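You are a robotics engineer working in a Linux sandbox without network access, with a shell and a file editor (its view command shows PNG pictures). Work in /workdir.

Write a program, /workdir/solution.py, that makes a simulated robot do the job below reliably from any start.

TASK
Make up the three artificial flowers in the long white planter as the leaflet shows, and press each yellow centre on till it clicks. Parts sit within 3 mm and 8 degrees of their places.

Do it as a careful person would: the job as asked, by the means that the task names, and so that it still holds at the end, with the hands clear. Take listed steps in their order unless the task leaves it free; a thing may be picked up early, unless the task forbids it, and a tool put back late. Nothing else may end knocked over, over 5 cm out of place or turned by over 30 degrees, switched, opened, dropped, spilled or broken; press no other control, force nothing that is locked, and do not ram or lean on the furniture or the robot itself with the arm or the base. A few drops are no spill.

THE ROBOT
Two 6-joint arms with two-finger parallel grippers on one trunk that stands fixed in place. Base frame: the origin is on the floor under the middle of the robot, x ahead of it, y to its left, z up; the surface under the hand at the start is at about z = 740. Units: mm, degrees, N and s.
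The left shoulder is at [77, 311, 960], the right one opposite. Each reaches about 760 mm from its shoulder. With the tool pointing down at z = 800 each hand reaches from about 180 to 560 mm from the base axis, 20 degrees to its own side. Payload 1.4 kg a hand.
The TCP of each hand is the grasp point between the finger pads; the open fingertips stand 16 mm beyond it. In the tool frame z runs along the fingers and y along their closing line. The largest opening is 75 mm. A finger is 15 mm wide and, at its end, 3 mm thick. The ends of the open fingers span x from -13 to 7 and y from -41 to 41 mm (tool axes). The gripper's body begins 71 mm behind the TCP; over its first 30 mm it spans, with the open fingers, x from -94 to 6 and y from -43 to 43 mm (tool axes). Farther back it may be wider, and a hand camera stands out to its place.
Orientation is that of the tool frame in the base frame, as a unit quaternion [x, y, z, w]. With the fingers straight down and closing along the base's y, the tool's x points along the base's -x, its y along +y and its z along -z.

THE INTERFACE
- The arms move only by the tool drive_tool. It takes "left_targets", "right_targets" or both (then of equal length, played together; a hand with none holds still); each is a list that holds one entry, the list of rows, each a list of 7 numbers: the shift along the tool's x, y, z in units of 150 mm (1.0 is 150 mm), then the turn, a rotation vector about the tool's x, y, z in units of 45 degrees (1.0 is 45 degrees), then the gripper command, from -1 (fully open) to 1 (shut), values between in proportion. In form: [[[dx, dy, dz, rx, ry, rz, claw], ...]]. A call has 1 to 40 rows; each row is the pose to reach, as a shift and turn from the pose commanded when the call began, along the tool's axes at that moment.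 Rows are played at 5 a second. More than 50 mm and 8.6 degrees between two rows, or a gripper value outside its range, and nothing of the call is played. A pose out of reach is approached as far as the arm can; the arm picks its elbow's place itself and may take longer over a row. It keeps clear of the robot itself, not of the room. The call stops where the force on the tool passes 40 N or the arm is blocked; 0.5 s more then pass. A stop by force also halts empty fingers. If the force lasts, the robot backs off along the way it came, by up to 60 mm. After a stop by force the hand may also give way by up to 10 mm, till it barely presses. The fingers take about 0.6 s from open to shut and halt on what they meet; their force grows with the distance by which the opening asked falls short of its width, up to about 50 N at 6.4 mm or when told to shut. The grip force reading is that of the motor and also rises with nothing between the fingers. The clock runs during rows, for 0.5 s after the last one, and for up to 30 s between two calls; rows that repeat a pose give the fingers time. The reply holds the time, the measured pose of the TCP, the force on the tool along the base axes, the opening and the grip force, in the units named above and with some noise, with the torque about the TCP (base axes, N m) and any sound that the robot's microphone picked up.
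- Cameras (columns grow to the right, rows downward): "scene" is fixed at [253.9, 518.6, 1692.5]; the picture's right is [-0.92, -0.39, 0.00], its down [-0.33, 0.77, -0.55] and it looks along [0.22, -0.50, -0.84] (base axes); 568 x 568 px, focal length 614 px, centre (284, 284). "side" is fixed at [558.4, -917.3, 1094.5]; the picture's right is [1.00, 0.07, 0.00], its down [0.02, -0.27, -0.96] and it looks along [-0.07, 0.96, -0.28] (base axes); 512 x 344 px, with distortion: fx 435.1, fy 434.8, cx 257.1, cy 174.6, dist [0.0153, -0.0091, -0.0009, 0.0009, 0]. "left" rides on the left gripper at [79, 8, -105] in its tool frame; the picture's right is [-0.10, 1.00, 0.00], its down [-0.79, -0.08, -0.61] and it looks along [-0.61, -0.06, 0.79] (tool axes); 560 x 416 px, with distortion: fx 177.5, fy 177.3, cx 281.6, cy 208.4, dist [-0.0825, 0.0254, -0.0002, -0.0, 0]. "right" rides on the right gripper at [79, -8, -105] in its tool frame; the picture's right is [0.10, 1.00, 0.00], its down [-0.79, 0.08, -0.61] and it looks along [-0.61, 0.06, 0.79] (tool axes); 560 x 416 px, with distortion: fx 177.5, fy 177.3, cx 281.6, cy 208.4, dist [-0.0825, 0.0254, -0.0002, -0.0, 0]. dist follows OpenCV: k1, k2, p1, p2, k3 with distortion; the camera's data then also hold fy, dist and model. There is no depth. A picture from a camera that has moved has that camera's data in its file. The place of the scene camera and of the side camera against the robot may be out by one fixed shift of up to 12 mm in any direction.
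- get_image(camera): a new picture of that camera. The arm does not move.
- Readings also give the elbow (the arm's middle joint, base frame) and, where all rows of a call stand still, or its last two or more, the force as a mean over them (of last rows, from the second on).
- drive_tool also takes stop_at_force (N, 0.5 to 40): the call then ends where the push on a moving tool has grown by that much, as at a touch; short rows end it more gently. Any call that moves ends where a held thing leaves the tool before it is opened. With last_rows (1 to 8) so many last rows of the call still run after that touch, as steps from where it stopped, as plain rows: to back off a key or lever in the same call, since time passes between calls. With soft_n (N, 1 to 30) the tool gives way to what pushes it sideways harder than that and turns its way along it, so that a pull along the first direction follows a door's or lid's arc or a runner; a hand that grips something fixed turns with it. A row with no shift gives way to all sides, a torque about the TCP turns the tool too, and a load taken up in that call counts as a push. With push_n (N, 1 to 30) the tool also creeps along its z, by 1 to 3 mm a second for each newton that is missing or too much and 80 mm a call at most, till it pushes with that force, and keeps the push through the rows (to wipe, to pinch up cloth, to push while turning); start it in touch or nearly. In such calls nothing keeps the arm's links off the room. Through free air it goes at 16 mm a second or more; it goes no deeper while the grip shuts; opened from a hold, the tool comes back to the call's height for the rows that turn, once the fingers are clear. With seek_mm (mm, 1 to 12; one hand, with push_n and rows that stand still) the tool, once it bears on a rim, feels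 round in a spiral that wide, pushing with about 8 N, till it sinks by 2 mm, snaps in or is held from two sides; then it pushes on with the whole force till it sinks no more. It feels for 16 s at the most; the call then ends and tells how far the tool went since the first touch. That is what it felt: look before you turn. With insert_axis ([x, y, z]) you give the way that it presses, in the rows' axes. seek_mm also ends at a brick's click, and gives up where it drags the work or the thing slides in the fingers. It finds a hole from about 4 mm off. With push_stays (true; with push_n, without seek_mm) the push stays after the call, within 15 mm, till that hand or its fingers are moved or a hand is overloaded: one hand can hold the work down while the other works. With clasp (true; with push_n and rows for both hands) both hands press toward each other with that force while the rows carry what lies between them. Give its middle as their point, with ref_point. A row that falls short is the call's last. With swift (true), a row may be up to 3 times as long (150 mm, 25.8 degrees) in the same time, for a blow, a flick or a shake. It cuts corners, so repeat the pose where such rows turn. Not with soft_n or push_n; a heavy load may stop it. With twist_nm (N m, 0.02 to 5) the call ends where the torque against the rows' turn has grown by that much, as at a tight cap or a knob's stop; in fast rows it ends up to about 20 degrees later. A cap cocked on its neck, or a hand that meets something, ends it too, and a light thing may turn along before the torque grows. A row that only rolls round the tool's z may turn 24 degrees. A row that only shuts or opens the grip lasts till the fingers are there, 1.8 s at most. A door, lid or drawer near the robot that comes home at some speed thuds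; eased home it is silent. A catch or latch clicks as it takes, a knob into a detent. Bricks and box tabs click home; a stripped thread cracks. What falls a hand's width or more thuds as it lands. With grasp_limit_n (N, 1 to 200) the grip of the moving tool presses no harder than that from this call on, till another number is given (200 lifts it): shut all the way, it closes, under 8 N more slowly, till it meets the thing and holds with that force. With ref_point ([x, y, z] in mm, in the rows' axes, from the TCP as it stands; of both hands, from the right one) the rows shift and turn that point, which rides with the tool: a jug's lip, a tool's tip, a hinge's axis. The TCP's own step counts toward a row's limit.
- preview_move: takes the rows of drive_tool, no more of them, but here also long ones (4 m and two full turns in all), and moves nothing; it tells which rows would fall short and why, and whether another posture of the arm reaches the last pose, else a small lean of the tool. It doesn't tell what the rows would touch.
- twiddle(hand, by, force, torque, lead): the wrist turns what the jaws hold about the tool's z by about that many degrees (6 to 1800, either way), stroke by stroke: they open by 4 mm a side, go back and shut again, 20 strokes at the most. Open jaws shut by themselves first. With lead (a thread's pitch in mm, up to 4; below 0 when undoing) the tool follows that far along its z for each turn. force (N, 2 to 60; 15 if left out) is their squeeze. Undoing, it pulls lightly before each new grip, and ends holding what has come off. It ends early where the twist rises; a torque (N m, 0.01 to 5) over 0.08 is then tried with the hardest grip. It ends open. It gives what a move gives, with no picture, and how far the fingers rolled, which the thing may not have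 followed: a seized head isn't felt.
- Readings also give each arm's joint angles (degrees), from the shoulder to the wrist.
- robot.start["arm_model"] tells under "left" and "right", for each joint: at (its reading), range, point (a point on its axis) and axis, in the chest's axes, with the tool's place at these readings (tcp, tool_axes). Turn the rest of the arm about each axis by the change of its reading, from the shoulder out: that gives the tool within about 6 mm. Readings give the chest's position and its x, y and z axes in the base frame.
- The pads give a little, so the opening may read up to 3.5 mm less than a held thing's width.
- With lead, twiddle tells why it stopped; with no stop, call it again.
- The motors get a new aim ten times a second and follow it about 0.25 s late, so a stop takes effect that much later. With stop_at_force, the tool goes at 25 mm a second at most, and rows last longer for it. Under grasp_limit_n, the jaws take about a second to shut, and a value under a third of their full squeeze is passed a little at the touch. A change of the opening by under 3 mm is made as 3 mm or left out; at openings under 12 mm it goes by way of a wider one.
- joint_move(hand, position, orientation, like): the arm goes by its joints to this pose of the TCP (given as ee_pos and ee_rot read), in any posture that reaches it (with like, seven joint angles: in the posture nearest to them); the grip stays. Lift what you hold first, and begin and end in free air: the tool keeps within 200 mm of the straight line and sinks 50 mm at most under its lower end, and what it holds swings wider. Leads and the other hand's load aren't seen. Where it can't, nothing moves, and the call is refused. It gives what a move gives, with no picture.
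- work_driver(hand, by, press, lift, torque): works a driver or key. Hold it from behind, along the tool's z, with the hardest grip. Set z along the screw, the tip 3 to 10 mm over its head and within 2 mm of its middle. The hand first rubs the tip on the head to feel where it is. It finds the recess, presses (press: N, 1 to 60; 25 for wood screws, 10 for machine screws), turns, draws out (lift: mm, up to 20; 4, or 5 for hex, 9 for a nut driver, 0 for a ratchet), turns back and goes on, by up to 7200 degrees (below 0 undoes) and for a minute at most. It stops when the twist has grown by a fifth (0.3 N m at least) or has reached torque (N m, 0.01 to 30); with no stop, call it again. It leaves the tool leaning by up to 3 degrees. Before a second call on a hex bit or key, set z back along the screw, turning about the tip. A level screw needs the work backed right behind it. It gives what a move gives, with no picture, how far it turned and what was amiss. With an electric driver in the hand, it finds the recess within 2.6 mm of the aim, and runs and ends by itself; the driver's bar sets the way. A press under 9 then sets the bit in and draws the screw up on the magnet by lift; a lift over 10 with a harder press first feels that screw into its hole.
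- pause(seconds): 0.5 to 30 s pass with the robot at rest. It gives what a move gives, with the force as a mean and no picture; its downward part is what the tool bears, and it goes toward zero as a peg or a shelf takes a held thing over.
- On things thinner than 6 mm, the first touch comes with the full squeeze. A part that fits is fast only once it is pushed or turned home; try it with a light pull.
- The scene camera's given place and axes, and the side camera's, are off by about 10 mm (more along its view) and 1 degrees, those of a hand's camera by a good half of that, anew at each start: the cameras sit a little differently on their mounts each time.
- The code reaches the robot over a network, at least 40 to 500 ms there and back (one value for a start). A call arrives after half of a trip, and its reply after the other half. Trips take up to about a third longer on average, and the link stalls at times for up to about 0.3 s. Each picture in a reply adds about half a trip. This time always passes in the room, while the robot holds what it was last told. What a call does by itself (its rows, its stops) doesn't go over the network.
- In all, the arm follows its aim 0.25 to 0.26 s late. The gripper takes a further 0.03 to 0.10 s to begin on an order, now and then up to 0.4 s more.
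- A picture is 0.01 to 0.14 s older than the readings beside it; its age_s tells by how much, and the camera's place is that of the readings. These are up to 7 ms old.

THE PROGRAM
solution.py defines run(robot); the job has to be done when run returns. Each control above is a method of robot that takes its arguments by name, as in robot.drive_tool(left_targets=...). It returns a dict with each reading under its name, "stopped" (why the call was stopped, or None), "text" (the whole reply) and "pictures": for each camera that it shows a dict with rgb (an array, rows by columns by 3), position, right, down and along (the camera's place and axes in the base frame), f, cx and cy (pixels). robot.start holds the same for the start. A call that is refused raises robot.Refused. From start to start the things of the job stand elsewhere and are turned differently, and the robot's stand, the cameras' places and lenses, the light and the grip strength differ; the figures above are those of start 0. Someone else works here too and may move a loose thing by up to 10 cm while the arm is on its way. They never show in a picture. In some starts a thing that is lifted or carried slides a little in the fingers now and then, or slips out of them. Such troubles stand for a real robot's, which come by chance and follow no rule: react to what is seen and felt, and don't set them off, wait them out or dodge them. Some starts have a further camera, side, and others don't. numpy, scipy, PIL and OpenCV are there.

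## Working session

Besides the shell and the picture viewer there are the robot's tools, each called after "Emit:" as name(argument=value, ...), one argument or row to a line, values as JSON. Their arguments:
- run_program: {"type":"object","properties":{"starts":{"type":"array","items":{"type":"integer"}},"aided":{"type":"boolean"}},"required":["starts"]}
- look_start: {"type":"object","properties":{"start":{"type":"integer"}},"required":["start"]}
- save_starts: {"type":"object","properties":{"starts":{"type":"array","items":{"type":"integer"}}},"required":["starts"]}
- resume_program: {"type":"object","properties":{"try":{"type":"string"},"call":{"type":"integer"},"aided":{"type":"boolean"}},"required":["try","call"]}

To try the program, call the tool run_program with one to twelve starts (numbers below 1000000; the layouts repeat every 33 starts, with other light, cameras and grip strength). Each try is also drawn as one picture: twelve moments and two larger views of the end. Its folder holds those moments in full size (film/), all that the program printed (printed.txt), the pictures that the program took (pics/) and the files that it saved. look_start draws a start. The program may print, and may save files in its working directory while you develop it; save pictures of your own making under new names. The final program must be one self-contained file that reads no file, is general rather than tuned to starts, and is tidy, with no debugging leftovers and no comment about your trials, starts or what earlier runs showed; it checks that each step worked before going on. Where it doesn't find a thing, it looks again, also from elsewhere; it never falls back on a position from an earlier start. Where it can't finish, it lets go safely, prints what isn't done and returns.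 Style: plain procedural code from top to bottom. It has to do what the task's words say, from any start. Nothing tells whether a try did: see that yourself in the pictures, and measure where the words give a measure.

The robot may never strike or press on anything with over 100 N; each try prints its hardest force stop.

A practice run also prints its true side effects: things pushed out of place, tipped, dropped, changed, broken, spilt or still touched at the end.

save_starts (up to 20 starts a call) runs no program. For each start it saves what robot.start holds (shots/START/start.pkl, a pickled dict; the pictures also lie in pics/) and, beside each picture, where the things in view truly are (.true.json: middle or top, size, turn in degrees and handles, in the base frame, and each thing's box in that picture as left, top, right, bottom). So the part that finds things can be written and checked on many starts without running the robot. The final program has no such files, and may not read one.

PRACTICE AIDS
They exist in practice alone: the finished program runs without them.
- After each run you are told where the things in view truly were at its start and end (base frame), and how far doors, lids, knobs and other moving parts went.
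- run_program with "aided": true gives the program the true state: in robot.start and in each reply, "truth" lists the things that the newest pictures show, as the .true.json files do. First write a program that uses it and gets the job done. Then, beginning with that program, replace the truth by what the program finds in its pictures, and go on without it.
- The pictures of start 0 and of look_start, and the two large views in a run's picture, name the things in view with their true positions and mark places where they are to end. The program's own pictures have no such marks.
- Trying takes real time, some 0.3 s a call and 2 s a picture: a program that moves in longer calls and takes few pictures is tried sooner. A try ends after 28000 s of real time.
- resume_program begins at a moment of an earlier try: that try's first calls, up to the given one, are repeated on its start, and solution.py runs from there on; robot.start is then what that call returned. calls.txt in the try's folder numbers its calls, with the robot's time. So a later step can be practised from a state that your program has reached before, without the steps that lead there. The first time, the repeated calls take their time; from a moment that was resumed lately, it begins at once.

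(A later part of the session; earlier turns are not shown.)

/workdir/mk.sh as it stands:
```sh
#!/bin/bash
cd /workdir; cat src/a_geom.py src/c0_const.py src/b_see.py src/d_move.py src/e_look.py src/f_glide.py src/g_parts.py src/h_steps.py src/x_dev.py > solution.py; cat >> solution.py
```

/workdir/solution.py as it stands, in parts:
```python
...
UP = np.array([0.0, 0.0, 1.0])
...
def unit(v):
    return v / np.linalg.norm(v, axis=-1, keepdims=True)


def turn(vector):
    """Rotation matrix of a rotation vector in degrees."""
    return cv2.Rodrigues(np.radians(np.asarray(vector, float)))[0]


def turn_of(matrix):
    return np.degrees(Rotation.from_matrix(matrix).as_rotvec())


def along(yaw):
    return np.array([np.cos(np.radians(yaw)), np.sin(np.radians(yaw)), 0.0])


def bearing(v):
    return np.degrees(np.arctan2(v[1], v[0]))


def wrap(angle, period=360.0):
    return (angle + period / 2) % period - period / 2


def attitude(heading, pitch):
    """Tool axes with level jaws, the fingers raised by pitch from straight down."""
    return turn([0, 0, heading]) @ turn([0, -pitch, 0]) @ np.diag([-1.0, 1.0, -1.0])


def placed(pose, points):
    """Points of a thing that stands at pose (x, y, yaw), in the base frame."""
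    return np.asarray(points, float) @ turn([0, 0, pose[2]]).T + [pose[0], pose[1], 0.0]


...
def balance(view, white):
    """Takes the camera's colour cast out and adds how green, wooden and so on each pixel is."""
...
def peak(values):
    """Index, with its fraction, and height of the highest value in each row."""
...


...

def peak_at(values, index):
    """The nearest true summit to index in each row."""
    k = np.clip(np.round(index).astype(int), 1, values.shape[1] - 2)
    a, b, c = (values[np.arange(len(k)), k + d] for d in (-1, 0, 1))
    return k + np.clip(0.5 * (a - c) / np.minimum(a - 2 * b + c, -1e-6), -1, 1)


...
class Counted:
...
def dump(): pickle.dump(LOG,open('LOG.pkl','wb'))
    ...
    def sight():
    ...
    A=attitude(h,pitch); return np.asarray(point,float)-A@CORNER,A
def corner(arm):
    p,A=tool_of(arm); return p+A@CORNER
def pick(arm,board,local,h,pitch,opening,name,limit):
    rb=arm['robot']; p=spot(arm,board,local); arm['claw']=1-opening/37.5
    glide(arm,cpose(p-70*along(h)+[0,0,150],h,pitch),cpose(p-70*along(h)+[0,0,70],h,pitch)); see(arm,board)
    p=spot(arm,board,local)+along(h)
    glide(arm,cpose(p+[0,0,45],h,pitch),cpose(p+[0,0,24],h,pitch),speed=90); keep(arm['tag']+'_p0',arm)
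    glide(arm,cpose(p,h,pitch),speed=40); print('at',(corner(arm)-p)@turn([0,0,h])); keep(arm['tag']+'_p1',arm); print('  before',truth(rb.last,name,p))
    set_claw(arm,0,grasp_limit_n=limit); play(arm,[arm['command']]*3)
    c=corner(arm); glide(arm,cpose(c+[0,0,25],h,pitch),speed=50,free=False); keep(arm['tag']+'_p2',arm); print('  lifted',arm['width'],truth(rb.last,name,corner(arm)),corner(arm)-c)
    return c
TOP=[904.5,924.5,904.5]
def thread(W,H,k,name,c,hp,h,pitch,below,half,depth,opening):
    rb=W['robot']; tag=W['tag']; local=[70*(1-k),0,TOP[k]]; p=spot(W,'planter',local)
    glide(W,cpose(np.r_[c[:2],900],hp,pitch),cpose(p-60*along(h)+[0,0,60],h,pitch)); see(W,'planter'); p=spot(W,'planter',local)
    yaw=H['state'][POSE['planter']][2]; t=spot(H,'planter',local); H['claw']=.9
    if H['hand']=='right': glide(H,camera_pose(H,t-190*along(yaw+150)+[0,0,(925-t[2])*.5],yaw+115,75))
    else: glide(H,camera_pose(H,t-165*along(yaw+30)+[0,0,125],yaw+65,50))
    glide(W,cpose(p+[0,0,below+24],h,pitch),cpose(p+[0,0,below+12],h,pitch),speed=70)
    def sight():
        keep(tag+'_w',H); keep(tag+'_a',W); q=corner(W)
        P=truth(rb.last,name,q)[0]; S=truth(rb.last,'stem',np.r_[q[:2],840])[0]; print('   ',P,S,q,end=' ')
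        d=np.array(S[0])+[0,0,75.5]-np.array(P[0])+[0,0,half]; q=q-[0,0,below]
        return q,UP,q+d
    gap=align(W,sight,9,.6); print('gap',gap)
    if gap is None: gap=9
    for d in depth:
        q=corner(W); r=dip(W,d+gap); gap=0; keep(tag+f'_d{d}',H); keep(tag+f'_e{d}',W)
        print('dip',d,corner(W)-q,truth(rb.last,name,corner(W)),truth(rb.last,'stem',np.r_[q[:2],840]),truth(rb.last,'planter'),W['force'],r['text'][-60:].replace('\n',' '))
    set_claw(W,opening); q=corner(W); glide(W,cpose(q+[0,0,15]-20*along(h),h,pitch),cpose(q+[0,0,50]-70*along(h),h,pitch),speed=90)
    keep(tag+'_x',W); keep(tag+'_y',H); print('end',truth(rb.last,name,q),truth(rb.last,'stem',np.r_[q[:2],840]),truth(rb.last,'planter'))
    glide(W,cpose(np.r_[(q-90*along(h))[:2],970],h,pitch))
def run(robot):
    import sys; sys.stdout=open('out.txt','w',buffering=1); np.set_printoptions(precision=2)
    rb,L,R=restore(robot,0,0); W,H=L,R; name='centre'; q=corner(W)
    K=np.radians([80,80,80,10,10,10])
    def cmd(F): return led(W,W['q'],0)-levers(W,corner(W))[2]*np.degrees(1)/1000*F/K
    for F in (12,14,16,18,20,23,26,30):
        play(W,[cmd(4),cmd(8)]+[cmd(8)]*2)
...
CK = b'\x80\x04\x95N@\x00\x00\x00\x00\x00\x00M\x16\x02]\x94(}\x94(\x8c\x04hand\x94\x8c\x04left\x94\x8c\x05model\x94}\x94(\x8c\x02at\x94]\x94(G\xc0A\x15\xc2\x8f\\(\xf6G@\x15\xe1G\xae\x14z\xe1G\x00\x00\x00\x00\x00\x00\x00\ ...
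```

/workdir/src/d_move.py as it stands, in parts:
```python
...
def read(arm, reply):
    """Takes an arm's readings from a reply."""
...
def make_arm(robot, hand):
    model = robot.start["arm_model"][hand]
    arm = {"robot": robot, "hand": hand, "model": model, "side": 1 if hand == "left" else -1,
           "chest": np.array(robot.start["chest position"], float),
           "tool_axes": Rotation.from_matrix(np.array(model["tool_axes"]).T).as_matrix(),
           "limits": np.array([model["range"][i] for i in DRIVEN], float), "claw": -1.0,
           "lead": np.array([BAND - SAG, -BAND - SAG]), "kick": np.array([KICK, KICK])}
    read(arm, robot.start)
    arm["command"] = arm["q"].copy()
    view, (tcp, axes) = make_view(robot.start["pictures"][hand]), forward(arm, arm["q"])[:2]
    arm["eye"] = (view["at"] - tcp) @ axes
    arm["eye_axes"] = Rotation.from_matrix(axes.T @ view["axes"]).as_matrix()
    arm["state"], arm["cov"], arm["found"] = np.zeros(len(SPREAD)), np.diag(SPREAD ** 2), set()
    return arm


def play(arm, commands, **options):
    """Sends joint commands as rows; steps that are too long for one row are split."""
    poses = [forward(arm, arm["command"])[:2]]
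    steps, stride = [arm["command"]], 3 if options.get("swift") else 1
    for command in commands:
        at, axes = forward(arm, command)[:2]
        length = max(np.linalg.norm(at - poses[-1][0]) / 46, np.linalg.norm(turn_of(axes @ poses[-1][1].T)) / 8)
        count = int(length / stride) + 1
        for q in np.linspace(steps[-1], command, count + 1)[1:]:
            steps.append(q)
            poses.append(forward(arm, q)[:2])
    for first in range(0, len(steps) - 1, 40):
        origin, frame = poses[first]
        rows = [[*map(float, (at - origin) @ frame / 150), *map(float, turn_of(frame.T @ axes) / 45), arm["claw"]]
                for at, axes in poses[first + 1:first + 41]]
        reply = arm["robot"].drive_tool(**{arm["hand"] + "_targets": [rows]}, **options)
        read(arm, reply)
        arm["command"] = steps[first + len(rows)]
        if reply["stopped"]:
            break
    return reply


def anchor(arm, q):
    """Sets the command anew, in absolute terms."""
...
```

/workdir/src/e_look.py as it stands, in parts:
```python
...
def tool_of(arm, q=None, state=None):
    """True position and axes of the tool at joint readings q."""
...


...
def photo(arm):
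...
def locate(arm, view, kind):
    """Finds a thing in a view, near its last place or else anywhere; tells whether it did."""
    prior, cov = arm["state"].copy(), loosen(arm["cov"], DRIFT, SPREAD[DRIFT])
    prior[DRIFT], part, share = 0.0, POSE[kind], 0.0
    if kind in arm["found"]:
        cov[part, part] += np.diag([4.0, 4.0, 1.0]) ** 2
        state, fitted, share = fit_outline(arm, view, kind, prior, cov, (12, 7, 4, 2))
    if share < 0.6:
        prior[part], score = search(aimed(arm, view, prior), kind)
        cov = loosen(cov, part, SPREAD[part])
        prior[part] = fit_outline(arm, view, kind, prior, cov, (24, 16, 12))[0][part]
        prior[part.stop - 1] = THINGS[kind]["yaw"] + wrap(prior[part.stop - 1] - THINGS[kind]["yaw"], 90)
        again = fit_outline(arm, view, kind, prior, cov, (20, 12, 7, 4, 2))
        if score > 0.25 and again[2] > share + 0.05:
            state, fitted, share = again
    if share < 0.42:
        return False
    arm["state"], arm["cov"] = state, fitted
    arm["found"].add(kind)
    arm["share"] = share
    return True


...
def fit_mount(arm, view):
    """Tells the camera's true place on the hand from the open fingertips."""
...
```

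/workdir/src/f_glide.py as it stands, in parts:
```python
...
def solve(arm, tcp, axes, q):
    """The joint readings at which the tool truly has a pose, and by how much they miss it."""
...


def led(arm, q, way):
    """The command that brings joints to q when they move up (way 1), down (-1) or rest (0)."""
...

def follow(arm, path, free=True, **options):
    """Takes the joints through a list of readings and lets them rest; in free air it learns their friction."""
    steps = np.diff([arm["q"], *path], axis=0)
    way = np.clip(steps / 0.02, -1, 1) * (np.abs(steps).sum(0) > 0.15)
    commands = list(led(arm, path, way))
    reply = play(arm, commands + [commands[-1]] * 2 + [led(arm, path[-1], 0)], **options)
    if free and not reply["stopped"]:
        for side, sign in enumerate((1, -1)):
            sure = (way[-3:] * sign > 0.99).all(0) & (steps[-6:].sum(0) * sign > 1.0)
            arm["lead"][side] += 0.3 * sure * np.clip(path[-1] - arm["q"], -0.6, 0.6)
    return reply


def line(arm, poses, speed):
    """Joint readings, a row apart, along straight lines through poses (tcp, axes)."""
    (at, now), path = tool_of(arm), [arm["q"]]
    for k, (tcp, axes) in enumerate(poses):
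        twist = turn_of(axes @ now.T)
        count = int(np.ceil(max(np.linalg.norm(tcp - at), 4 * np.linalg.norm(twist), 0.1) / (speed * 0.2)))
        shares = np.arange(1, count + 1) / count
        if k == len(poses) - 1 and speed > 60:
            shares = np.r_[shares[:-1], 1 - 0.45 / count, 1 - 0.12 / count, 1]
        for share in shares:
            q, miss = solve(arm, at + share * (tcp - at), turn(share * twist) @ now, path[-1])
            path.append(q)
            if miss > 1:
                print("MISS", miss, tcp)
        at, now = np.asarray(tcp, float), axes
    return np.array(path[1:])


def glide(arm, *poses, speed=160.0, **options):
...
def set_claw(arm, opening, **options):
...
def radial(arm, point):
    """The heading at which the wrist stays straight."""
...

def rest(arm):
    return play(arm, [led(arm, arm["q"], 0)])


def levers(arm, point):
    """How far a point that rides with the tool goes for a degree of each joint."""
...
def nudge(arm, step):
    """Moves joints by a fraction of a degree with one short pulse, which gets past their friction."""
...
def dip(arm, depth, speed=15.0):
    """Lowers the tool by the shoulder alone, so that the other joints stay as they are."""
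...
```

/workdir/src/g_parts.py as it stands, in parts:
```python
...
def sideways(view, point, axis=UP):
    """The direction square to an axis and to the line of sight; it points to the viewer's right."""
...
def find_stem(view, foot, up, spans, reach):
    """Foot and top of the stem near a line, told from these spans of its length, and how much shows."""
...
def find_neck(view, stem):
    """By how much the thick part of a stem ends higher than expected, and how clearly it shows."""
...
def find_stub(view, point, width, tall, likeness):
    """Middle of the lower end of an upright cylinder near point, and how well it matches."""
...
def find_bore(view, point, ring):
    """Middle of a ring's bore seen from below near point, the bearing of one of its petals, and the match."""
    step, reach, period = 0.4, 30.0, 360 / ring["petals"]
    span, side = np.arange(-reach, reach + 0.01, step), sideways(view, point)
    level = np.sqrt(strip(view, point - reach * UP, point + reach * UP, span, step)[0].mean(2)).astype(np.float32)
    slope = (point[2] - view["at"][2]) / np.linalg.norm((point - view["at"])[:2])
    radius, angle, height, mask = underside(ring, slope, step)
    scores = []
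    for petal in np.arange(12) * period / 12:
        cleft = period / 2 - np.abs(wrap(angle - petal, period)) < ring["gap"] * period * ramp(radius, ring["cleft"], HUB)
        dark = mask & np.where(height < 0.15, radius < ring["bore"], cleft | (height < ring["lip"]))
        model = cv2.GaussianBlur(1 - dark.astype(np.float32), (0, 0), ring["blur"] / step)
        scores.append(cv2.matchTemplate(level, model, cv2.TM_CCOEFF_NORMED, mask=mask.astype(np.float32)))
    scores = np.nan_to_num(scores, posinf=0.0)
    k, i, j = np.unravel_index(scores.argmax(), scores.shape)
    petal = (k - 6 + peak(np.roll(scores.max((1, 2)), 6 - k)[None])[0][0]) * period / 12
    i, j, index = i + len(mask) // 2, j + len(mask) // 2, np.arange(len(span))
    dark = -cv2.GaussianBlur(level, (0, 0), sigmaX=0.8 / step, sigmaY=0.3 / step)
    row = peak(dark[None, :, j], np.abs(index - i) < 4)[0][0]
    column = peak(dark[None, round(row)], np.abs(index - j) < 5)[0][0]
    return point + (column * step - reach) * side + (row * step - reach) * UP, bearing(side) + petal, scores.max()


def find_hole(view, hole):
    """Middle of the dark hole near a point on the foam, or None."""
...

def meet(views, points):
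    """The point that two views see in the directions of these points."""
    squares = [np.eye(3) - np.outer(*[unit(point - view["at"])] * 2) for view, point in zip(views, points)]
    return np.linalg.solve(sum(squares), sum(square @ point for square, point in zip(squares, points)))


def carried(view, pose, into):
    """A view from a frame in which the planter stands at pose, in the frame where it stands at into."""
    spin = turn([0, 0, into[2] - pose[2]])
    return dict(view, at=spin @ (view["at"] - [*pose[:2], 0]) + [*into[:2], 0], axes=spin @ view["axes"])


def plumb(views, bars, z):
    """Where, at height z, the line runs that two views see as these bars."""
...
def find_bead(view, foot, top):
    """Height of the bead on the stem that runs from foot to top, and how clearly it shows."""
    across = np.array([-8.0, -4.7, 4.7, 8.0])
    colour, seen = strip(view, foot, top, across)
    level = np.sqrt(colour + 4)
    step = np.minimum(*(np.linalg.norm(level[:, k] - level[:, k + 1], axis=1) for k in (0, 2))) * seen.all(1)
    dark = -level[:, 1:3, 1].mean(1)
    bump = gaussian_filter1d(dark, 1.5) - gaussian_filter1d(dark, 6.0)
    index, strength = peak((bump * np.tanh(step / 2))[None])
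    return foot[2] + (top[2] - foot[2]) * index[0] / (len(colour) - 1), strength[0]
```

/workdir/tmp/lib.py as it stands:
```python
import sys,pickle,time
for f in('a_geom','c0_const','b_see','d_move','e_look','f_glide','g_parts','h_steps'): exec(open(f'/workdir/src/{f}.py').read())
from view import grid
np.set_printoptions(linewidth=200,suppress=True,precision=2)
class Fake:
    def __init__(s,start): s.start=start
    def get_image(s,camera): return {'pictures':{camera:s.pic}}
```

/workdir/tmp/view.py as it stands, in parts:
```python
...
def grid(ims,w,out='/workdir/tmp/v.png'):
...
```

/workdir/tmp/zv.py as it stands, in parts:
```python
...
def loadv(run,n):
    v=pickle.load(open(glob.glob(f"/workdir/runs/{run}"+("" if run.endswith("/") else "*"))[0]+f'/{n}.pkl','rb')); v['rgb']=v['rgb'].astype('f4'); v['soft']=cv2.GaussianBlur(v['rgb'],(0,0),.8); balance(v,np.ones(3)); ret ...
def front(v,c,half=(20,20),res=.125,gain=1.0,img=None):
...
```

```bash
cd /workdir && cat > src/c0_const.py <<'E'


# ---------------------------------------------------------------- the things and the robot

TABLE_Z, RIM_Z, FOAM_Z, CRUISE_Z = 740.0, 801.0, 797.0, 975.0
THINGS = {
    "planter": {"half": [98.0, 28.6], "rim": [102.2, 32.15], "top": FOAM_Z, "colour": "green",
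                "yaw": -90, "side": (-350, 300), "shows": 0.42},
    "stem board": {"half": [100.0, 105.0], "top": 762.0, "colour": "wood", "yaw": 0, "side": (0, 650), "shows": 0.42},
    "ring board": {"half": [85.0, 105.0], "top": 748.0, "colour": "wood", "yaw": 0, "side": (-650, -30), "shows": 0.3},
}
SPACING = 70.0                                        # between the holes of the planter and the pegs of a board
SUNK = [43.5, 23.5, 43.5]                             # depths of the planter's holes, from right to left
LEAVES = [90.0, 35.0, 90.0]                           # the leaflet's angles between leaves and planter
BEAD, NECK, STEM = 78.0, 125.0, 151.0                 # heights on a stem: its bead, the start of its pin, its tip
BAR, PIN, HUB = 7.0, 3.0, 6.0                         # thickness of a stem and of its pin, radius of a hub

# x: the row on the board; grip: the fingertips' height on the board; stub: how far the part hangs below them
COLLAR = {"name": "leaf collar", "board": "stem board", "x": -10.0, "grip": 771.0, "stub": 9.0, "pitch": 55,
          "opening": 30, "width": 12.5, "squeeze": 25}
CENTRE = {"name": "centre", "board": "stem board", "x": -78.0, "grip": 771.0, "stub": 9.0, "pitch": 55,
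          "opening": 30, "width": 10.9, "squeeze": 200}
LARGE = {"name": "large ring", "board": "ring board", "x": 42.5, "grip": 753.0, "stub": 5.0, "pitch": 45,
         "opening": 66, "width": 54.7, "squeeze": 25, "pink": -1, "onto": 23.0,
         "petals": 7, "lip": 1.4, "rise": 0.7, "cleft": 10.5}
SMALL = {"name": "small ring", "board": "ring board", "x": -42.5, "grip": 754.0, "stub": 6.0, "pitch": 45,
         "opening": 54, "width": 41.0, "squeeze": 25, "pink": 1, "onto": 10.0,
         "petals": 6, "lip": 0.5, "rise": 1.0, "cleft": 11.5}

CORNER = np.array([6.0, 0.0, 16.0])                   # the fingertips' lowest corner, in tool axes
BAND = np.array([0.45, 1.7, 1.1, 1.2, 0.9, 0.8])      # degrees by which friction lets a joint trail
SAG = np.array([0.0, 0.3, 0.15, 0.1, 0.0, 0.0])       # degrees by which a joint rests past its command
LEAD = np.array([BAND - SAG, -BAND - SAG])            # degrees by which a command has to lead, up and down
KICK = np.array([1.3, 1.3, 1.3, 1.55, 1.25, 1.3])     # bands by which a pulse has to lead to move a joint
GIVE = 0.46                                           # share of the rest of a pulse that the joint follows
STIFFNESS = np.array([80.0, 80, 80, 10, 10, 10])      # N m a radian
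SHOULDER = np.eye(6)[1]

# An arm's state: what its readings miss, where its camera sits and where the things stand.
OFFSET, DRIFT, MOUNT, LEAN = slice(0, 6), slice(6, 12), slice(12, 15), slice(15, 18)
POSE = {"planter": slice(18, 21), "stem board": slice(21, 24), "ring board": slice(24, 27)}
SPREAD = np.r_[0.1, 1.5, 1.5, 3, 2, 3, [0.35] * 6, 7, 5, 8, 0.5, 0.5, 0.5, [25, 25, 8] * 3]


class Unfinished(Exception):
    """The job can't go on."""
E
python - <<'E'
s=open('src/g_parts.py').read()
s=s.replace('ring["gap"]','0.24').replace('ring["bore"]','2.3').replace('ring["blur"] / step','1.0 / step')
a=s.index('def meet('); b=s.index('def carried(')
s=s[:a]+'''def cross(views, points):
    """Where on the plan two views' lines of sight through these points cross."""
    ways = np.array([sideways(view, point) for view, point in zip(views, points)])
    return np.linalg.solve(ways[:, :2], (ways * points).sum(1))


def height_at(view, point, place):
    """Height at which the line of sight through point passes a place on the plan."""
    way = point - view["at"]
    return view["at"][2] + way[2] * np.linalg.norm(place - view["at"][:2]) / np.linalg.norm(way[:2])


def on_line(line, z):
    return line[0] + (line[1] - line[0]) * (z - line[0][2]) / (line[1][2] - line[0][2])


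'''+s[b:]
a=s.index('def peak_at(') if 'def peak_at(' in s else None
assert a is None
open('src/g_parts.py','w').write(s)

s=open('src/e_look.py').read()
s=s.replace('if share < 0.42:','if share < THINGS[kind]["shows"]:')
open('src/e_look.py','w').write(s)

s=open('src/d_move.py').read()
s=s.replace('"lead": np.array([BAND - SAG, -BAND - SAG])','"lead": LEAD.copy()')
s=s.replace('''        if reply["stopped"]:
            break
''','''        if reply["stopped"]:
            anchor(arm, arm["q"] - SAG)
            break
''')
open('src/d_move.py','w').write(s)

s=open('src/f_glide.py').read()
s=s.replace('''np.clip(path[-1] - arm["q"], -0.6, 0.6)
''','''np.clip(path[-1] - arm["q"], -0.6, 0.6)
        arm["lead"] = np.clip(arm["lead"], LEAD - 0.6, LEAD + 0.6)
''')
s=s.replace('''            q, miss = solve(arm, at + share * (tcp - at), turn(share * twist) @ now, path[-1])
            path.append(q)
            if miss > 1:
                print("MISS", miss, tcp)
''','''            path.append(solve(arm, at + share * (tcp - at), turn(share * twist) @ now, path[-1])[0])
''')
s=s.replace('''def rest(arm):
    return play(arm, [led(arm, arm["q"], 0)])


''','')
s+='''

def corner(arm):
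    tcp, axes = tool_of(arm)
    return tcp + axes @ CORNER


def tips_at(point, heading, pitch):
    """The tool pose that has the fingertips' lowest corner at point."""
    axes = attitude(heading, pitch)
    return point - axes @ CORNER, axes


def eye_at(arm, point, heading, pitch):
    """The tool pose that has the hand's camera at point."""
    axes = attitude(heading, pitch)
    return point - axes @ (arm["eye"] + arm["state"][MOUNT]), axes


def lift(arm, height, speed=50.0):
    """Moves the tool straight up, or down, while it may be touching something."""
    tcp, axes = tool_of(arm)
    return glide(arm, (tcp + height * UP, axes), speed=speed, free=False)


def travel(arm, pose):
    """Goes to a pose, over the tops of the flowers unless it is close by."""
    here = tool_of(arm)
    if np.linalg.norm((pose[0] - here[0])[:2]) < 40:
        return glide(arm, pose)
    high = [(np.r_[tcp[:2], CRUISE_Z], axes) for tcp, axes in (here, pose) if tcp[2] < CRUISE_Z - 5]
    return glide(arm, *high, pose)


def push(arm, force):
    """The command that makes the fingertips press straight down with that force where they are."""
    return led(arm, arm["q"], 0) - np.degrees(np.degrees(levers(arm, corner(arm))[2]) / 1000 * force / STIFFNESS)
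'''
open('src/f_glide.py','w').write(s)
E
cat > src/h_steps.py <<'E'


# ---------------------------------------------------------------- looking and aligning

def spot(arm, kind, point):
    return placed(arm["state"][POSE[kind]], point)


def yaw_of(arm, kind):
    return arm["state"][POSE[kind]][2]


def on_stem(arm, k, height):
    """The point at that height on the stem in hole k, if it stands upright."""
    return spot(arm, "planter", [SPACING * (1 - k), 0, FOAM_Z - SUNK[k] + height])


def prepare(arm):
    """Finds the colour cast of a hand's camera and its true place on the hand."""
    side = arm["side"]
    anchor(arm, solve(arm, [340, side * 300, 990], attitude(0, 10), arm["q"])[0])
    for x, y, heading in ((310, 140, -35), (290, 120, -60), (270, 200, -45), (300, 100, -20)):
        glide(arm, (np.array([x, side * y, 900.0]), attitude(side * heading, 0)))
        view = photo(arm)
        if "white" not in arm:
            arm["white"] = np.median(view["rgb"][100:180, 240:320].reshape(-1, 3), 0)
            balance(view, arm["white"])
        if fit_mount(arm, view):
            return
    raise Unfinished(f"the {arm['hand']} camera doesn't see its fingertips")


def survey(arm, *kinds):
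    """Finds things from high above, from one place after another."""
    for x, y, heading in ((400, 280, -10), (370, 220, -25), (360, 340, 10), (400, 180, 0)):
        travel(arm, (np.array([x, arm["side"] * y, 990.0]), attitude(arm["side"] * heading, 20)))
        view = photo(arm)
        kinds = [kind for kind in kinds if not locate(arm, view, kind)]
        if not kinds:
            return
    raise Unfinished(f"the {kinds[0]} isn't to be seen")


def study(arm, kind, pose_for):
    """Finds a thing from the pose that pose_for tells, and does so again if it wasn't where expected."""
    for _ in range(5):
        before = arm["state"][POSE[kind]].copy()
        travel(arm, pose_for())
        if not locate(arm, photo(arm), kind):
            survey(arm, kind)
        elif np.linalg.norm((arm["state"][POSE[kind]] - before) * [1, 1, 2]) < 20:
            return
    raise Unfinished(f"the {kind} isn't to be seen from close by")


def watch_from_above(helper, k):
    """Puts the right hand's camera where it sees the whole of stem k from a little above."""
    def pose(distance=225, z=990, heading=125, pitch=42):
        yaw = yaw_of(helper, "planter")
        return eye_at(helper, np.r_[(on_stem(helper, k, 0) - distance * along(yaw + 142))[:2], z], yaw + heading, pitch)

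    helper["claw"] = 0.9
    study(helper, "planter", pose)
    glide(helper, pose(190, 960, 115, 58))


def watch_from_below(helper, k):
    """Puts the left hand's camera where it looks up at the tip of stem k, past the leaves."""
    def pose(distance=190, drop=-60, turned=10, pitch=45):
        tip, way = on_stem(helper, k, STEM), yaw_of(helper, "planter") + (62 if k == 1 else 40)
        way = max(way, radial(helper, tip - 170 * along(way) + [0, 65, 0]) - 48)
        return eye_at(helper, tip - distance * along(way) - drop * UP, way - turned, pitch)

    helper["claw"] = 0.9
    study(helper, "planter", pose)
    glide(helper, pose(170, 0, 30, 80), pose(170, 65, 30, 90))


def both_views(arm, helper):
    """Pictures of both hands' cameras, in the working arm's frame."""
    planter = POSE["planter"]
    return [photo(arm), carried(photo(helper), helper["state"][planter], arm["state"][planter])]


def sight_stem(arm, helper, held):
    """The held stem's foot, the turn that sets it upright and its hole; None if they aren't seen."""
    views, hole = both_views(arm, helper), on_stem(arm, held["k"], SUNK[held["k"]])
    tcp, axes = views[0]["tcp"], views[0]["tool"]
    foot, up = tcp + axes @ held["point"], axes @ held["up"]
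    stems, scores = zip(*[find_stem(view, foot, up, [(6, 69)], 14) for view in views])
    holes = [find_hole(view, hole) for view in views]
    if min(scores) < 0.35 or any(seen is None for seen in holes):
        return None
    bead = find_bead(views[1], plumb(views, stems, foot[2] + 55), plumb(views, stems, foot[2] + 92))
    low, high = plumb(views, stems, bead - 9), plumb(views, stems, bead + 9)
    up = unit(high - low)
    foot = on_line((low, high), find_bead(views[0], low, high)) - BEAD * up
    held["point"], held["up"] = (foot - tcp) @ axes, up @ axes
    aim = np.r_[cross(views, holes), hole[2]] - 0.3 * along(radial(arm, hole))
    return foot, np.degrees(np.cross(up, UP)), aim


def sight_part(arm, helper, held):
    """The held part's lower end, the turn that it needs and its mark on the stem; None if they aren't seen."""
    part, k, views = held["part"], held["k"], both_views(arm, helper)
    tcp, axes = views[0]["tcp"], views[0]["tool"]
    point, spans = tcp + axes @ held["point"], [(int(SUNK[k]) + 6, 70), (85 if part is COLLAR else 102, 121)]
    pins = [[(131, 148)] if bare else [] for bare in (part is not CENTRE, part is COLLAR or part is LARGE)]
    if held["mark"] < STEM - 20:
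        pins = [[], []]
    stems, scores = zip(*[find_stem(view, on_stem(arm, k, 0), UP, spans + pin, 14) for view, pin in zip(views, pins)])
    if "petals" in part:
        bore, petal, match = find_bore(views[1], point, part)
        points, seen = [point, bore], match > 0.6
        error = wrap(yaw_of(arm, "planter") - petal, 360 / part["petals"])
        held["axes"] = turn([0, 0, error + turn_of(axes @ held["axes"].T)[2]]) @ held["axes"]
    else:
        shape = (13.0, 3.5, leafy) if part is COLLAR else (12.0, 5.0, golden)
        points, matches = zip(*[find_stub(view, point, *shape) for view in views])
        seen = min(matches) > 1.0
    neck, clear = find_neck(views[1], stems[1])
    held["log"] = dict(views=views, stems=stems, points=points, scores=scores, neck=neck, clear=clear,
                       match=match if "petals" in part else matches)
    if not seen or min(scores) < 0.3 or clear < 0.2:
        return None
    place, neck = cross(views, points), on_line(stems[1], stems[1][0][2] + NECK + neck)
    top = plumb(views, stems, neck[2])[:2]
    if part is CENTRE:
        neck[2] += max(0.5, 27 * (views[1]["at"][2] - neck[2]) / np.linalg.norm(top - views[1]["at"][:2]) - 6.5)
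    gap = height_at(views[1], points[1], place) - height_at(views[1], neck, top) - (held["mark"] - NECK)
    marks = [on_line(stem, end[2] - gap) for stem, end in zip(stems, points)]
    point = np.r_[place, points[0][2]]
    shift = (point - tcp) @ axes
    held["point"] = shift * [1, 0, 1] if "petals" in part else shift
    return point, turn_of(held["axes"] @ axes.T), np.r_[cross(views, marks), point[2] - gap]


def align(arm, sight, gap, tolerance, aside):
    """Brings a held part to where a dip of the shoulder sets it on its target; returns the gap left, or None."""
    asked, lost = None, 0
    for _ in range(16):
        seen = sight()
        if seen is None:
            lost, asked = lost + 1, None
            if lost == 3:
                return None
            dip(arm, -4)
            continue
        point, twist, target = seen
        lever = levers(arm, point)
        fall = lever[:, 1] / -lever[2, 1]
        height = point[2] - target[2]
        miss = (target + aside - point - fall * height)[:2]
        step = np.r_[0, 0, 0, np.linalg.solve((lever[:2] + np.outer(fall[:2], lever[2]))[:, 3:5], miss), 0]
        arm["log"] = (miss, height, twist)
        if asked is not None:
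            for side, sign in enumerate((1, -1)):
                small = (asked * sign > 0.03) & (asked * sign < 0.7)
                arm["kick"][side] += small * np.clip(0.6 * sign * step, -0.1, 0.1)
            arm["kick"] = np.clip(arm["kick"], KICK - 0.3, KICK + 0.3)
        asked = None
        if np.linalg.norm(miss) < tolerance and np.linalg.norm(twist) < 5 and height > 1.5:
            return height
        excess = height + lever[2] @ step - gap
        if np.linalg.norm(miss) > 6 or np.linalg.norm(twist) > 4.5 or abs(height - gap) > 10:
            tcp, axes = tool_of(arm)
            goal = target + aside - fall * gap + turn(twist) @ (tcp - point)
            glide(arm, (goal + 8 * UP, turn(twist) @ axes), (goal, turn(twist) @ axes), speed=40, free=False)
            continue
        if abs(excess) > 4.5:
            dip(arm, excess)
        asked = step * (np.abs(step) * np.linalg.norm(lever[:2], axis=0) > 0.5 * tolerance)
        nudge(arm, asked)
    return None


def thread(arm, sight, gap, tolerance, depth, enough):
    """Sets a held part on its target and dips it by depth; returns how far it is in, or None."""
    ahead = along(radial(arm, corner(arm)))
    for forth, left in ((0, 0), (0, 0), (0, 1), (0, -1), (-1, 0), (1, 0), (0, 2), (0, -2)):
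        aside = 1.3 * tolerance * (forth * ahead + left * np.cross(UP, ahead))
        height = align(arm, sight, gap, tolerance, aside)
        if height is None:
            return None
        before = corner(arm)[2]
        dip(arm, height + depth)
        sunk = before - corner(arm)[2] - height
        if sunk > enough:
            return sunk
        dip(arm, -gap - max(sunk, 0))
    return None


# ---------------------------------------------------------------- the steps

def holds(arm, width):
    return abs(arm["width"] - width) < 1.5


def plant_stem(arm, helper, k):
    def hold():
        return spot(arm, "stem board", [60, SPACING * (k - 1), 848])

    def before(point, back, up):
        heading = radial(arm, point)
        return point - back * along(heading) + up * UP, attitude(heading, 55)

    def pose():
        hole = on_stem(helper, k, SUNK[k])
        way = radial(arm, hole) + 80
        return eye_at(helper, hole - 240 * along(way) + 170 * UP, way - 40, 45)

    arm["claw"], helper["claw"] = 0.0, 0.9
    study(arm, "stem board", lambda: before(hold(), 150, 30))
    glide(arm, before(hold(), 50, 0), before(hold(), 0, 0), speed=90)
    set_claw(arm, 0, grasp_limit_n=200)
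    tcp, axes = tool_of(arm)
    held = {"k": k, "point": (744 - tcp[2]) * UP @ axes, "up": UP @ axes}
    lift(arm, 25)
    study(arm, "planter", lambda: before(on_stem(arm, k, SUNK[k]), 50, 135))
    study(helper, "planter", pose)
    hole = on_stem(arm, k, SUNK[k])
    glide(arm, before(hole, 0, 130), before(hole, 0, 119), speed=70)
    sunk = thread(arm, lambda: sight_stem(arm, helper, held), 9, 0.35, 12, 4)
    if sunk is None:
        raise Unfinished("a stem doesn't go into its hole")
    lift(arm, sunk + 3 - SUNK[k], 30)
    set_claw(arm, 25)
    tcp, axes = tool_of(arm)
    back = along(radial(arm, tcp))
    glide(arm, (tcp - 50 * back + 10 * UP, axes), (tcp - 90 * back + 80 * UP, axes), speed=120, free=False)


def fetch(arm, part, peg, turned):
    """Takes a part from its peg, the hand's heading being the board's plus turned; returns that hand's attitude."""
    def pose(back, up):
        heading = yaw_of(arm, part["board"]) + turned
        point = spot(arm, part["board"], [part["x"], SPACING * peg, part["grip"]])
        return tips_at(point + (1 - back) * along(heading) + up * UP, heading, part["pitch"])

    anchor(arm, led(arm, arm["q"], 0))
    for _ in range(3):
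        arm["claw"] = 1 - part["opening"] / 37.5
        study(arm, part["board"], lambda: pose(70, 70))
        glide(arm, pose(0, 55), pose(0, 32), speed=90)
        locate(arm, photo(arm), part["board"])
        glide(arm, pose(0, 18), pose(0, 0), speed=40)
        axes = tool_of(arm)[1]
        set_claw(arm, 0, grasp_limit_n=part["squeeze"])
        play(arm, [arm["command"]] * 3)
        if holds(arm, part["width"]):
            lift(arm, 25)
            return axes
        set_claw(arm, part["opening"])
        lift(arm, 30)
    raise Unfinished(f"a {part['name']} can't be taken from its peg")


def bring(arm, part, k, heading):
    """Carries a held part to above the tip of stem k."""
    def pose(back, up):
        way = yaw_of(arm, "planter") + heading
        return tips_at(on_stem(arm, k, STEM + part["stub"] + up) - back * along(way), way, part["pitch"])

    study(arm, "planter", lambda: pose(60, 55))
    glide(arm, pose(0, 30), pose(0, 18), speed=70)
    axes = pose(0, 0)[1]
    return {"part": part, "k": k, "mark": STEM, "axes": axes, "point": CORNER - part["stub"] * UP @ axes}


def let_go(arm, part, k):
    """Opens the fingers a little and takes them straight up off stem k, then back."""
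    set_claw(arm, part["width"] + 9)
    lift(arm, 25)
    tcp, axes = tool_of(arm)
    back = along(bearing(axes[:, 2]))
    glide(arm, (tcp - 25 * back + 25 * UP, axes), (np.r_[(tcp - 80 * back)[:2], CRUISE_Z], axes))


def fit_collar(arm, helper, k):
    def elbow(turned):
        pose = tips_at(on_stem(arm, k, STEM + 35), yaw_of(arm, "planter") + LEAVES[k] + turned, COLLAR["pitch"])
        return solve(arm, *pose, np.array([radial(arm, pose[0]), 40, 90, 10, 90, 0]))[0][2]

    watch_from_above(helper, k)
    turned = next((turned for turned in range(0, -25, -5) if elbow(turned) > 42), -22)
    fetch(arm, COLLAR, k - 1, turned)
    held = bring(arm, COLLAR, k, LEAVES[k] + turned)
    held["mark"] = STEM - 13
    sunk = thread(arm, lambda: sight_part(arm, helper, held), 24, 0.8, 4, -6)
    if sunk is None:
        raise Unfinished("a leaf collar doesn't go on its pin")
    held["mark"] = NECK
    sunk = thread(arm, lambda: sight_part(arm, helper, held), 7, 0.3, 12, 5)
    if sunk is None:
        raise Unfinished("a leaf collar doesn't go down its stem")
    lift(arm, sunk - 50, 30)
    let_go(arm, COLLAR, k)


def fit_ring(arm, helper, ring, k):
    watch_from_below(helper, k)
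    peg, period = ring["pink"] * (-1, 1, 0)[k], 360 / ring["petals"]
    best = radial(arm, spot(arm, "ring board", [ring["x"], SPACING * peg, 0])) - yaw_of(arm, "ring board")
    fetch(arm, ring, peg, best + wrap(90 + 125 - best, period))
    held = bring(arm, ring, k, 125)
    sunk = thread(arm, lambda: sight_part(arm, helper, held), 12, 0.45, min(ring["onto"], 13), 5)
    if sunk is None:
        raise Unfinished(f"a {ring['name']} doesn't go on its pin")
    if ring["onto"] - sunk > 3:
        dip(arm, ring["onto"] - sunk)
    let_go(arm, ring, k)


def press_home(arm):
    """Presses straight down in short pushes of growing force till the click is heard."""
    for force in (15, 18, 21, 24, 26):
        play(arm, [push(arm, 4)] + [push(arm, 8)] * 3)
        reply = play(arm, [push(arm, force)] * 2 + [push(arm, 5)] * 2, swift=True)
        if "heard" in reply:
            break
    play(arm, [push(arm, 2), push(arm, 0)])
    play(arm, [push(arm, 0)])
    return any(sound in reply.get("heard", "") for sound in ("snap", "click"))


def fit_centre(arm, helper, k):
    watch_from_above(helper, k)
    fetch(arm, CENTRE, k - 1, 0)
    held = bring(arm, CENTRE, k, radial(arm, on_stem(arm, k, 0)) - yaw_of(arm, "planter"))
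    if thread(arm, lambda: sight_part(arm, helper, held), 10, 0.35, 10, 3.5) is None:
        raise Unfinished("a centre doesn't go on its pin")
    if not press_home(arm):
        raise Unfinished("a centre doesn't click")
    let_go(arm, CENTRE, k)
E
python - <<'E'
s=open('/workdir/src/g_parts.py').read()
s=s.replace('''    """Height of the bead on the stem that runs from foot to top, and how clearly it shows."""''','''    """Height of the bead on the stem that runs from foot to top."""''')
s=s.replace('''    index, strength = peak((bump * np.tanh(step / 2))[None])
    return foot[2] + (top[2] - foot[2]) * index[0] / (len(colour) - 1), strength[0]''','''    return foot[2] + unit(top - foot)[2] * peak((bump * np.tanh(step / 2))[None])[0][0]''')
open('/workdir/src/g_parts.py','w').write(s)
E
cat > src/x_dev.py <<'E'

import pickle, sys, traceback
np.set_printoptions(linewidth=200, suppress=True, precision=1)
DEV = {"tag": "", "n": 0, "rb": None, "T": {}}
def truth(name, near=None):
    T = [t for t in DEV["rb"].last.get("truth", []) if name in t["name"]]
    if near is not None and T:
        T = [min(T, key=lambda t: np.linalg.norm(np.array(t["centre"])[:len(near)] - near))]
    return " ".join("(%d %d %d y%d t%d)" % (*t["centre"], t["yaw"], t["tilt"]) for t in T)
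def keep(name, arm, view=None):
    view = photo(arm) if view is None else view
    slim = {k: view[k] for k in ("f", "c", "dist", "at", "axes", "q", "tcp", "tool")}
    slim["jpg"] = cv2.imencode(".png", np.clip(view["rgb"], 0, 255).astype("u1"))[1]
    slim["state"] = arm["state"].copy(); slim["cov"] = arm["cov"].copy(); slim["width"] = arm["width"]; slim["hand"] = arm["hand"]
    slim["truth"] = DEV["rb"].last.get("truth", [])
    pickle.dump(slim, open(name + ".pkl", "wb"))
    return view
class Counted:
    def __init__(s, robot, n=0): s.r = robot; s.n = n; s.start = robot.start; s.last = robot.start; s.Refused = robot.Refused; DEV["rb"] = s
    def __getattr__(s, name):
        def call(**kw):
            s.n += 1; s.last = getattr(s.r, name)(**kw)
            if s.last.get("stopped") or s.last.get("heard"): print("  !!", s.n, name, s.last.get("stopped"), s.last.get("heard"))
            DEV["t"] = s.last.get("t") or DEV.get("t")
            return s.last
        return call
def checkpoint(name, *arms):
    rb = DEV["rb"]
    pickle.dump((rb.n, [{k: v for k, v in a.items() if k not in ("robot", "log")} for a in arms]), open(f"ck_{name}.pkl", "wb"))
    print("CHECKPOINT", name, "call", rb.n, "t", DEV.get("t"))
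def restore(robot):
    n, arms = pickle.loads(CK)
    rb = Counted(robot, n)
    for a in arms: a["robot"] = rb
    return arms
def wrapf(name, post=None, pre=None):
    f = globals()[name]
    def g(*a, **k):
        c = pre(*a, **k) if pre else None
        r = f(*a, **k)
        if post: post(r, c, *a, **k)
        return r
    globals()[name] = g
NAME = {"s": "stem", "C": "collar", "L": "large", "S": "small", "Y": "centre"}
def tt(arm):
    c = corner(arm); n = NAME.get(DEV["tag"][:1], "stem")
    return truth(n, c) + (" stem" + truth("stem", np.r_[c[:2], 840]).replace("stem board", "") if n != "stem" else "")
def _locate(r, c, arm, view, kind):
    print("  locate", arm["hand"], kind, r, "%.2f" % arm.get("share", 0), arm["state"][POSE[kind]], arm["state"][DRIFT])
    DEV["n"] += 1
    if not r or arm["share"] < 1.15 * THINGS[kind]["shows"]: keep(f"{DEV['tag']}_loc{DEV['n']}", arm, view)
wrapf("locate", _locate)
def _views(r, c, arm, helper): DEV["views"] = r
wrapf("both_views", _views)
def _sight(r, c, arm, helper, held):
    DEV["i"] = DEV.get("i", 0) + 1; g = held.get("log"); v = DEV["views"]
    txt = "" if g is None else "stems %.2f %.2f match %s neck %.1f %.2f" % (*g["scores"], np.array2string(np.array(g["match"]), precision=2), g["neck"], g["clear"])
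    if r is None or DEV["i"] == 1: keep(f"{DEV['tag']}_a{DEV['i']}", arm, v[0]); keep(f"{DEV['tag']}_w{DEV['i']}", arm, v[1])
    DEV["last"] = (arm, v)
    if r is None: print("   ", DEV["i"], "NOT SEEN", txt, tt(arm)); return
    lever = levers(arm, r[0]); h = r[0][2] - r[2][2]; miss = (r[2] - r[0] - lever[:, 1] / -lever[2, 1] * h)[:2]
    print("   ", DEV["i"], "miss", miss, "h %.1f" % h, "twist", r[1], txt, tt(arm))
wrapf("sight_stem", _sight); wrapf("sight_part", _sight)
def _align(r, c, arm, *a):
    keep(f"{DEV['tag']}_a{DEV['i']}", arm, DEV["last"][1][0]); keep(f"{DEV['tag']}_w{DEV['i']}", arm, DEV["last"][1][1]); print("  aligned", r)
wrapf("align", _align)
wrapf("dip", lambda r, c, arm, d, **k: print("  dip %.1f" % d, corner(arm) - c, tt(arm)), lambda arm, *a, **k: corner(arm))
wrapf("lift", lambda r, c, arm, d, *a: print("  lift %.1f" % d, corner(arm) - c, "w", arm["width"], tt(arm)), lambda arm, *a, **k: corner(arm))
wrapf("set_claw", lambda r, c, arm, d, **k: print("  claw", d, arm["width"], c, "->", tt(arm)), lambda arm, *a, **k: tt(arm))
wrapf("thread", lambda r, c, *a: print("  THREAD", DEV["tag"], r, "sights", DEV["i"]))
wrapf("fetch", lambda r, c, arm, *a: keep(DEV["tag"] + "_p", arm))
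wrapf("press_home", lambda r, c, arm: print("  PRESS", r, tt(arm), truth("planter")))
def _solve(r, c, arm, tcp, *a):
    if r[1] > 1 and DEV.get("lastmiss") != DEV["rb"].n: print("  MISS %.1f" % r[1], np.array(tcp)); DEV["lastmiss"] = DEV["rb"].n
wrapf("solve", _solve)
def step(tag, f, arm, helper, *a):
    DEV["tag"], DEV["i"] = tag, 0; print("=====", tag, "call", DEV["rb"].n, "t", DEV.get("t"))
    checkpoint(tag, *sorted((arm, helper), key=lambda a: a["hand"]))
    try: f(arm, helper, *a)
    except Unfinished as e:
        print("UNFINISHED", tag, e); keep(tag + "_fa", arm); keep(tag + "_fw", helper); raise
    keep(tag + "_x", arm); keep(tag + "_y", helper); p = on_stem(arm, a[-1], 110)
    print("END", tag, truth(NAME[tag[0]], p), "stem", truth("flower stem", p), "planter", truth("planter"))
def whole(robot, first=None, last=None):
    sys.stdout = open("out.txt", "w", buffering=1)
    if first: L, R = restore(robot)
    else:
        rb = Counted(robot); L, R = make_arm(rb, "left"), make_arm(rb, "right")
        for arm, board in ((L, "stem board"), (R, "ring board")):
            prepare(arm); print("mount", arm["state"][12:18]); survey(arm, "planter", board)
    plan = [(f"s{k}", plant_stem, L, R, k) for k in range(3)] + [(f"C{k}", fit_collar, L, R, k) for k in range(3)]
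    plan += [(f"{t}{k}", fit_ring, R, L, ring, k) for t, ring in (("L", LARGE), ("S", SMALL)) for k in range(3)]
    plan += [(f"Y{k}", fit_centre, L, R, k) for k in range(3)]
    tags = [p[0] for p in plan]
    try:
        for p in plan[tags.index(first) if first else 0:tags.index(last) + 1 if last else 99]:
            if p[0] in ("L0", "Y0"): travel(p[3] if p[0] == "Y0" else p[2], tips_at(np.array([420, -300, 985.]), 0, 45)); 
            step(*p)
    except Unfinished: pass
    checkpoint("end", L, R)
E
./mk.sh <<'E'
def run(robot):
    whole(robot)
E
python -c "
import ast;ast.parse(open('/workdir/solution.py').read())"; python -m pyflakes solution.py 2>&1 | head; df -h /workdir | tail -1; du -sh runs
```

```text
python3.13: No module named pyflakes
/dev/vda        252G  2.7G   79G   4% /
1.1G	runs
```

```bash
cd /workdir && python - <<'E'
s=open('src/h_steps.py').read()
s=s.replace('''def watch_from_above(helper, k):''','''def stand_back(arm):
    """Takes a hand away from the planter, to above its own board."""
    travel(arm, (np.array([430, arm["side"] * 290, CRUISE_Z]), attitude(0, 45)))


def watch_from_above(helper, k):''')
s=s.replace('''    watch_from_above(helper, k)
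    turned''','''    stand_back(arm)
    watch_from_above(helper, k)
    turned''')
s=s.replace('''    watch_from_below(helper, k)
    peg''','''    stand_back(arm)
    watch_from_below(helper, k)
    peg''')
s=s.replace('''    watch_from_above(helper, k)
    fetch(arm, CENTRE''','''    stand_back(arm)
    watch_from_above(helper, k)
    fetch(arm, CENTRE''')
open('src/h_steps.py','w').write(s)
s=open('src/x_dev.py').read()
s=s.replace('''            if p[0] in ("L0", "Y0"): travel(p[3] if p[0] == "Y0" else p[2], tips_at(np.array([420, -300, 985.]), 0, 45)); 
''','''            if p[0] == "Y0": stand_back(R)
''')
open('src/x_dev.py','w').write(s)
s=open('tmp/zv.py').read()
s=s.replace("; v['rgb']=v['rgb'].astype('f4')","; v['rgb']=(cv2.imdecode(v['jpg'],1) if 'jpg' in v else v['rgb']).astype('f4')")
open('tmp/zv.py','w').write(s)
E
cat > tmp/kv.py <<'E'
from zv import *
ims=[]
for n in sys.argv[2:]:
    if ':' in n: run,n=n.split(':')
    im=(255*(loadv(run,n)['rgb']/255.)**.75).astype('u1')[::-1,::-1,::-1].copy(); cv2.putText(im,run[3:]+' '+n,(5,15),0,.5,(0,255,255),1); ims.append(im)
grid(ims,int(sys.argv[1]))
E
./mk.sh <<'E'
def run(robot):
    whole(robot)
E
```

```text
(no output)
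```

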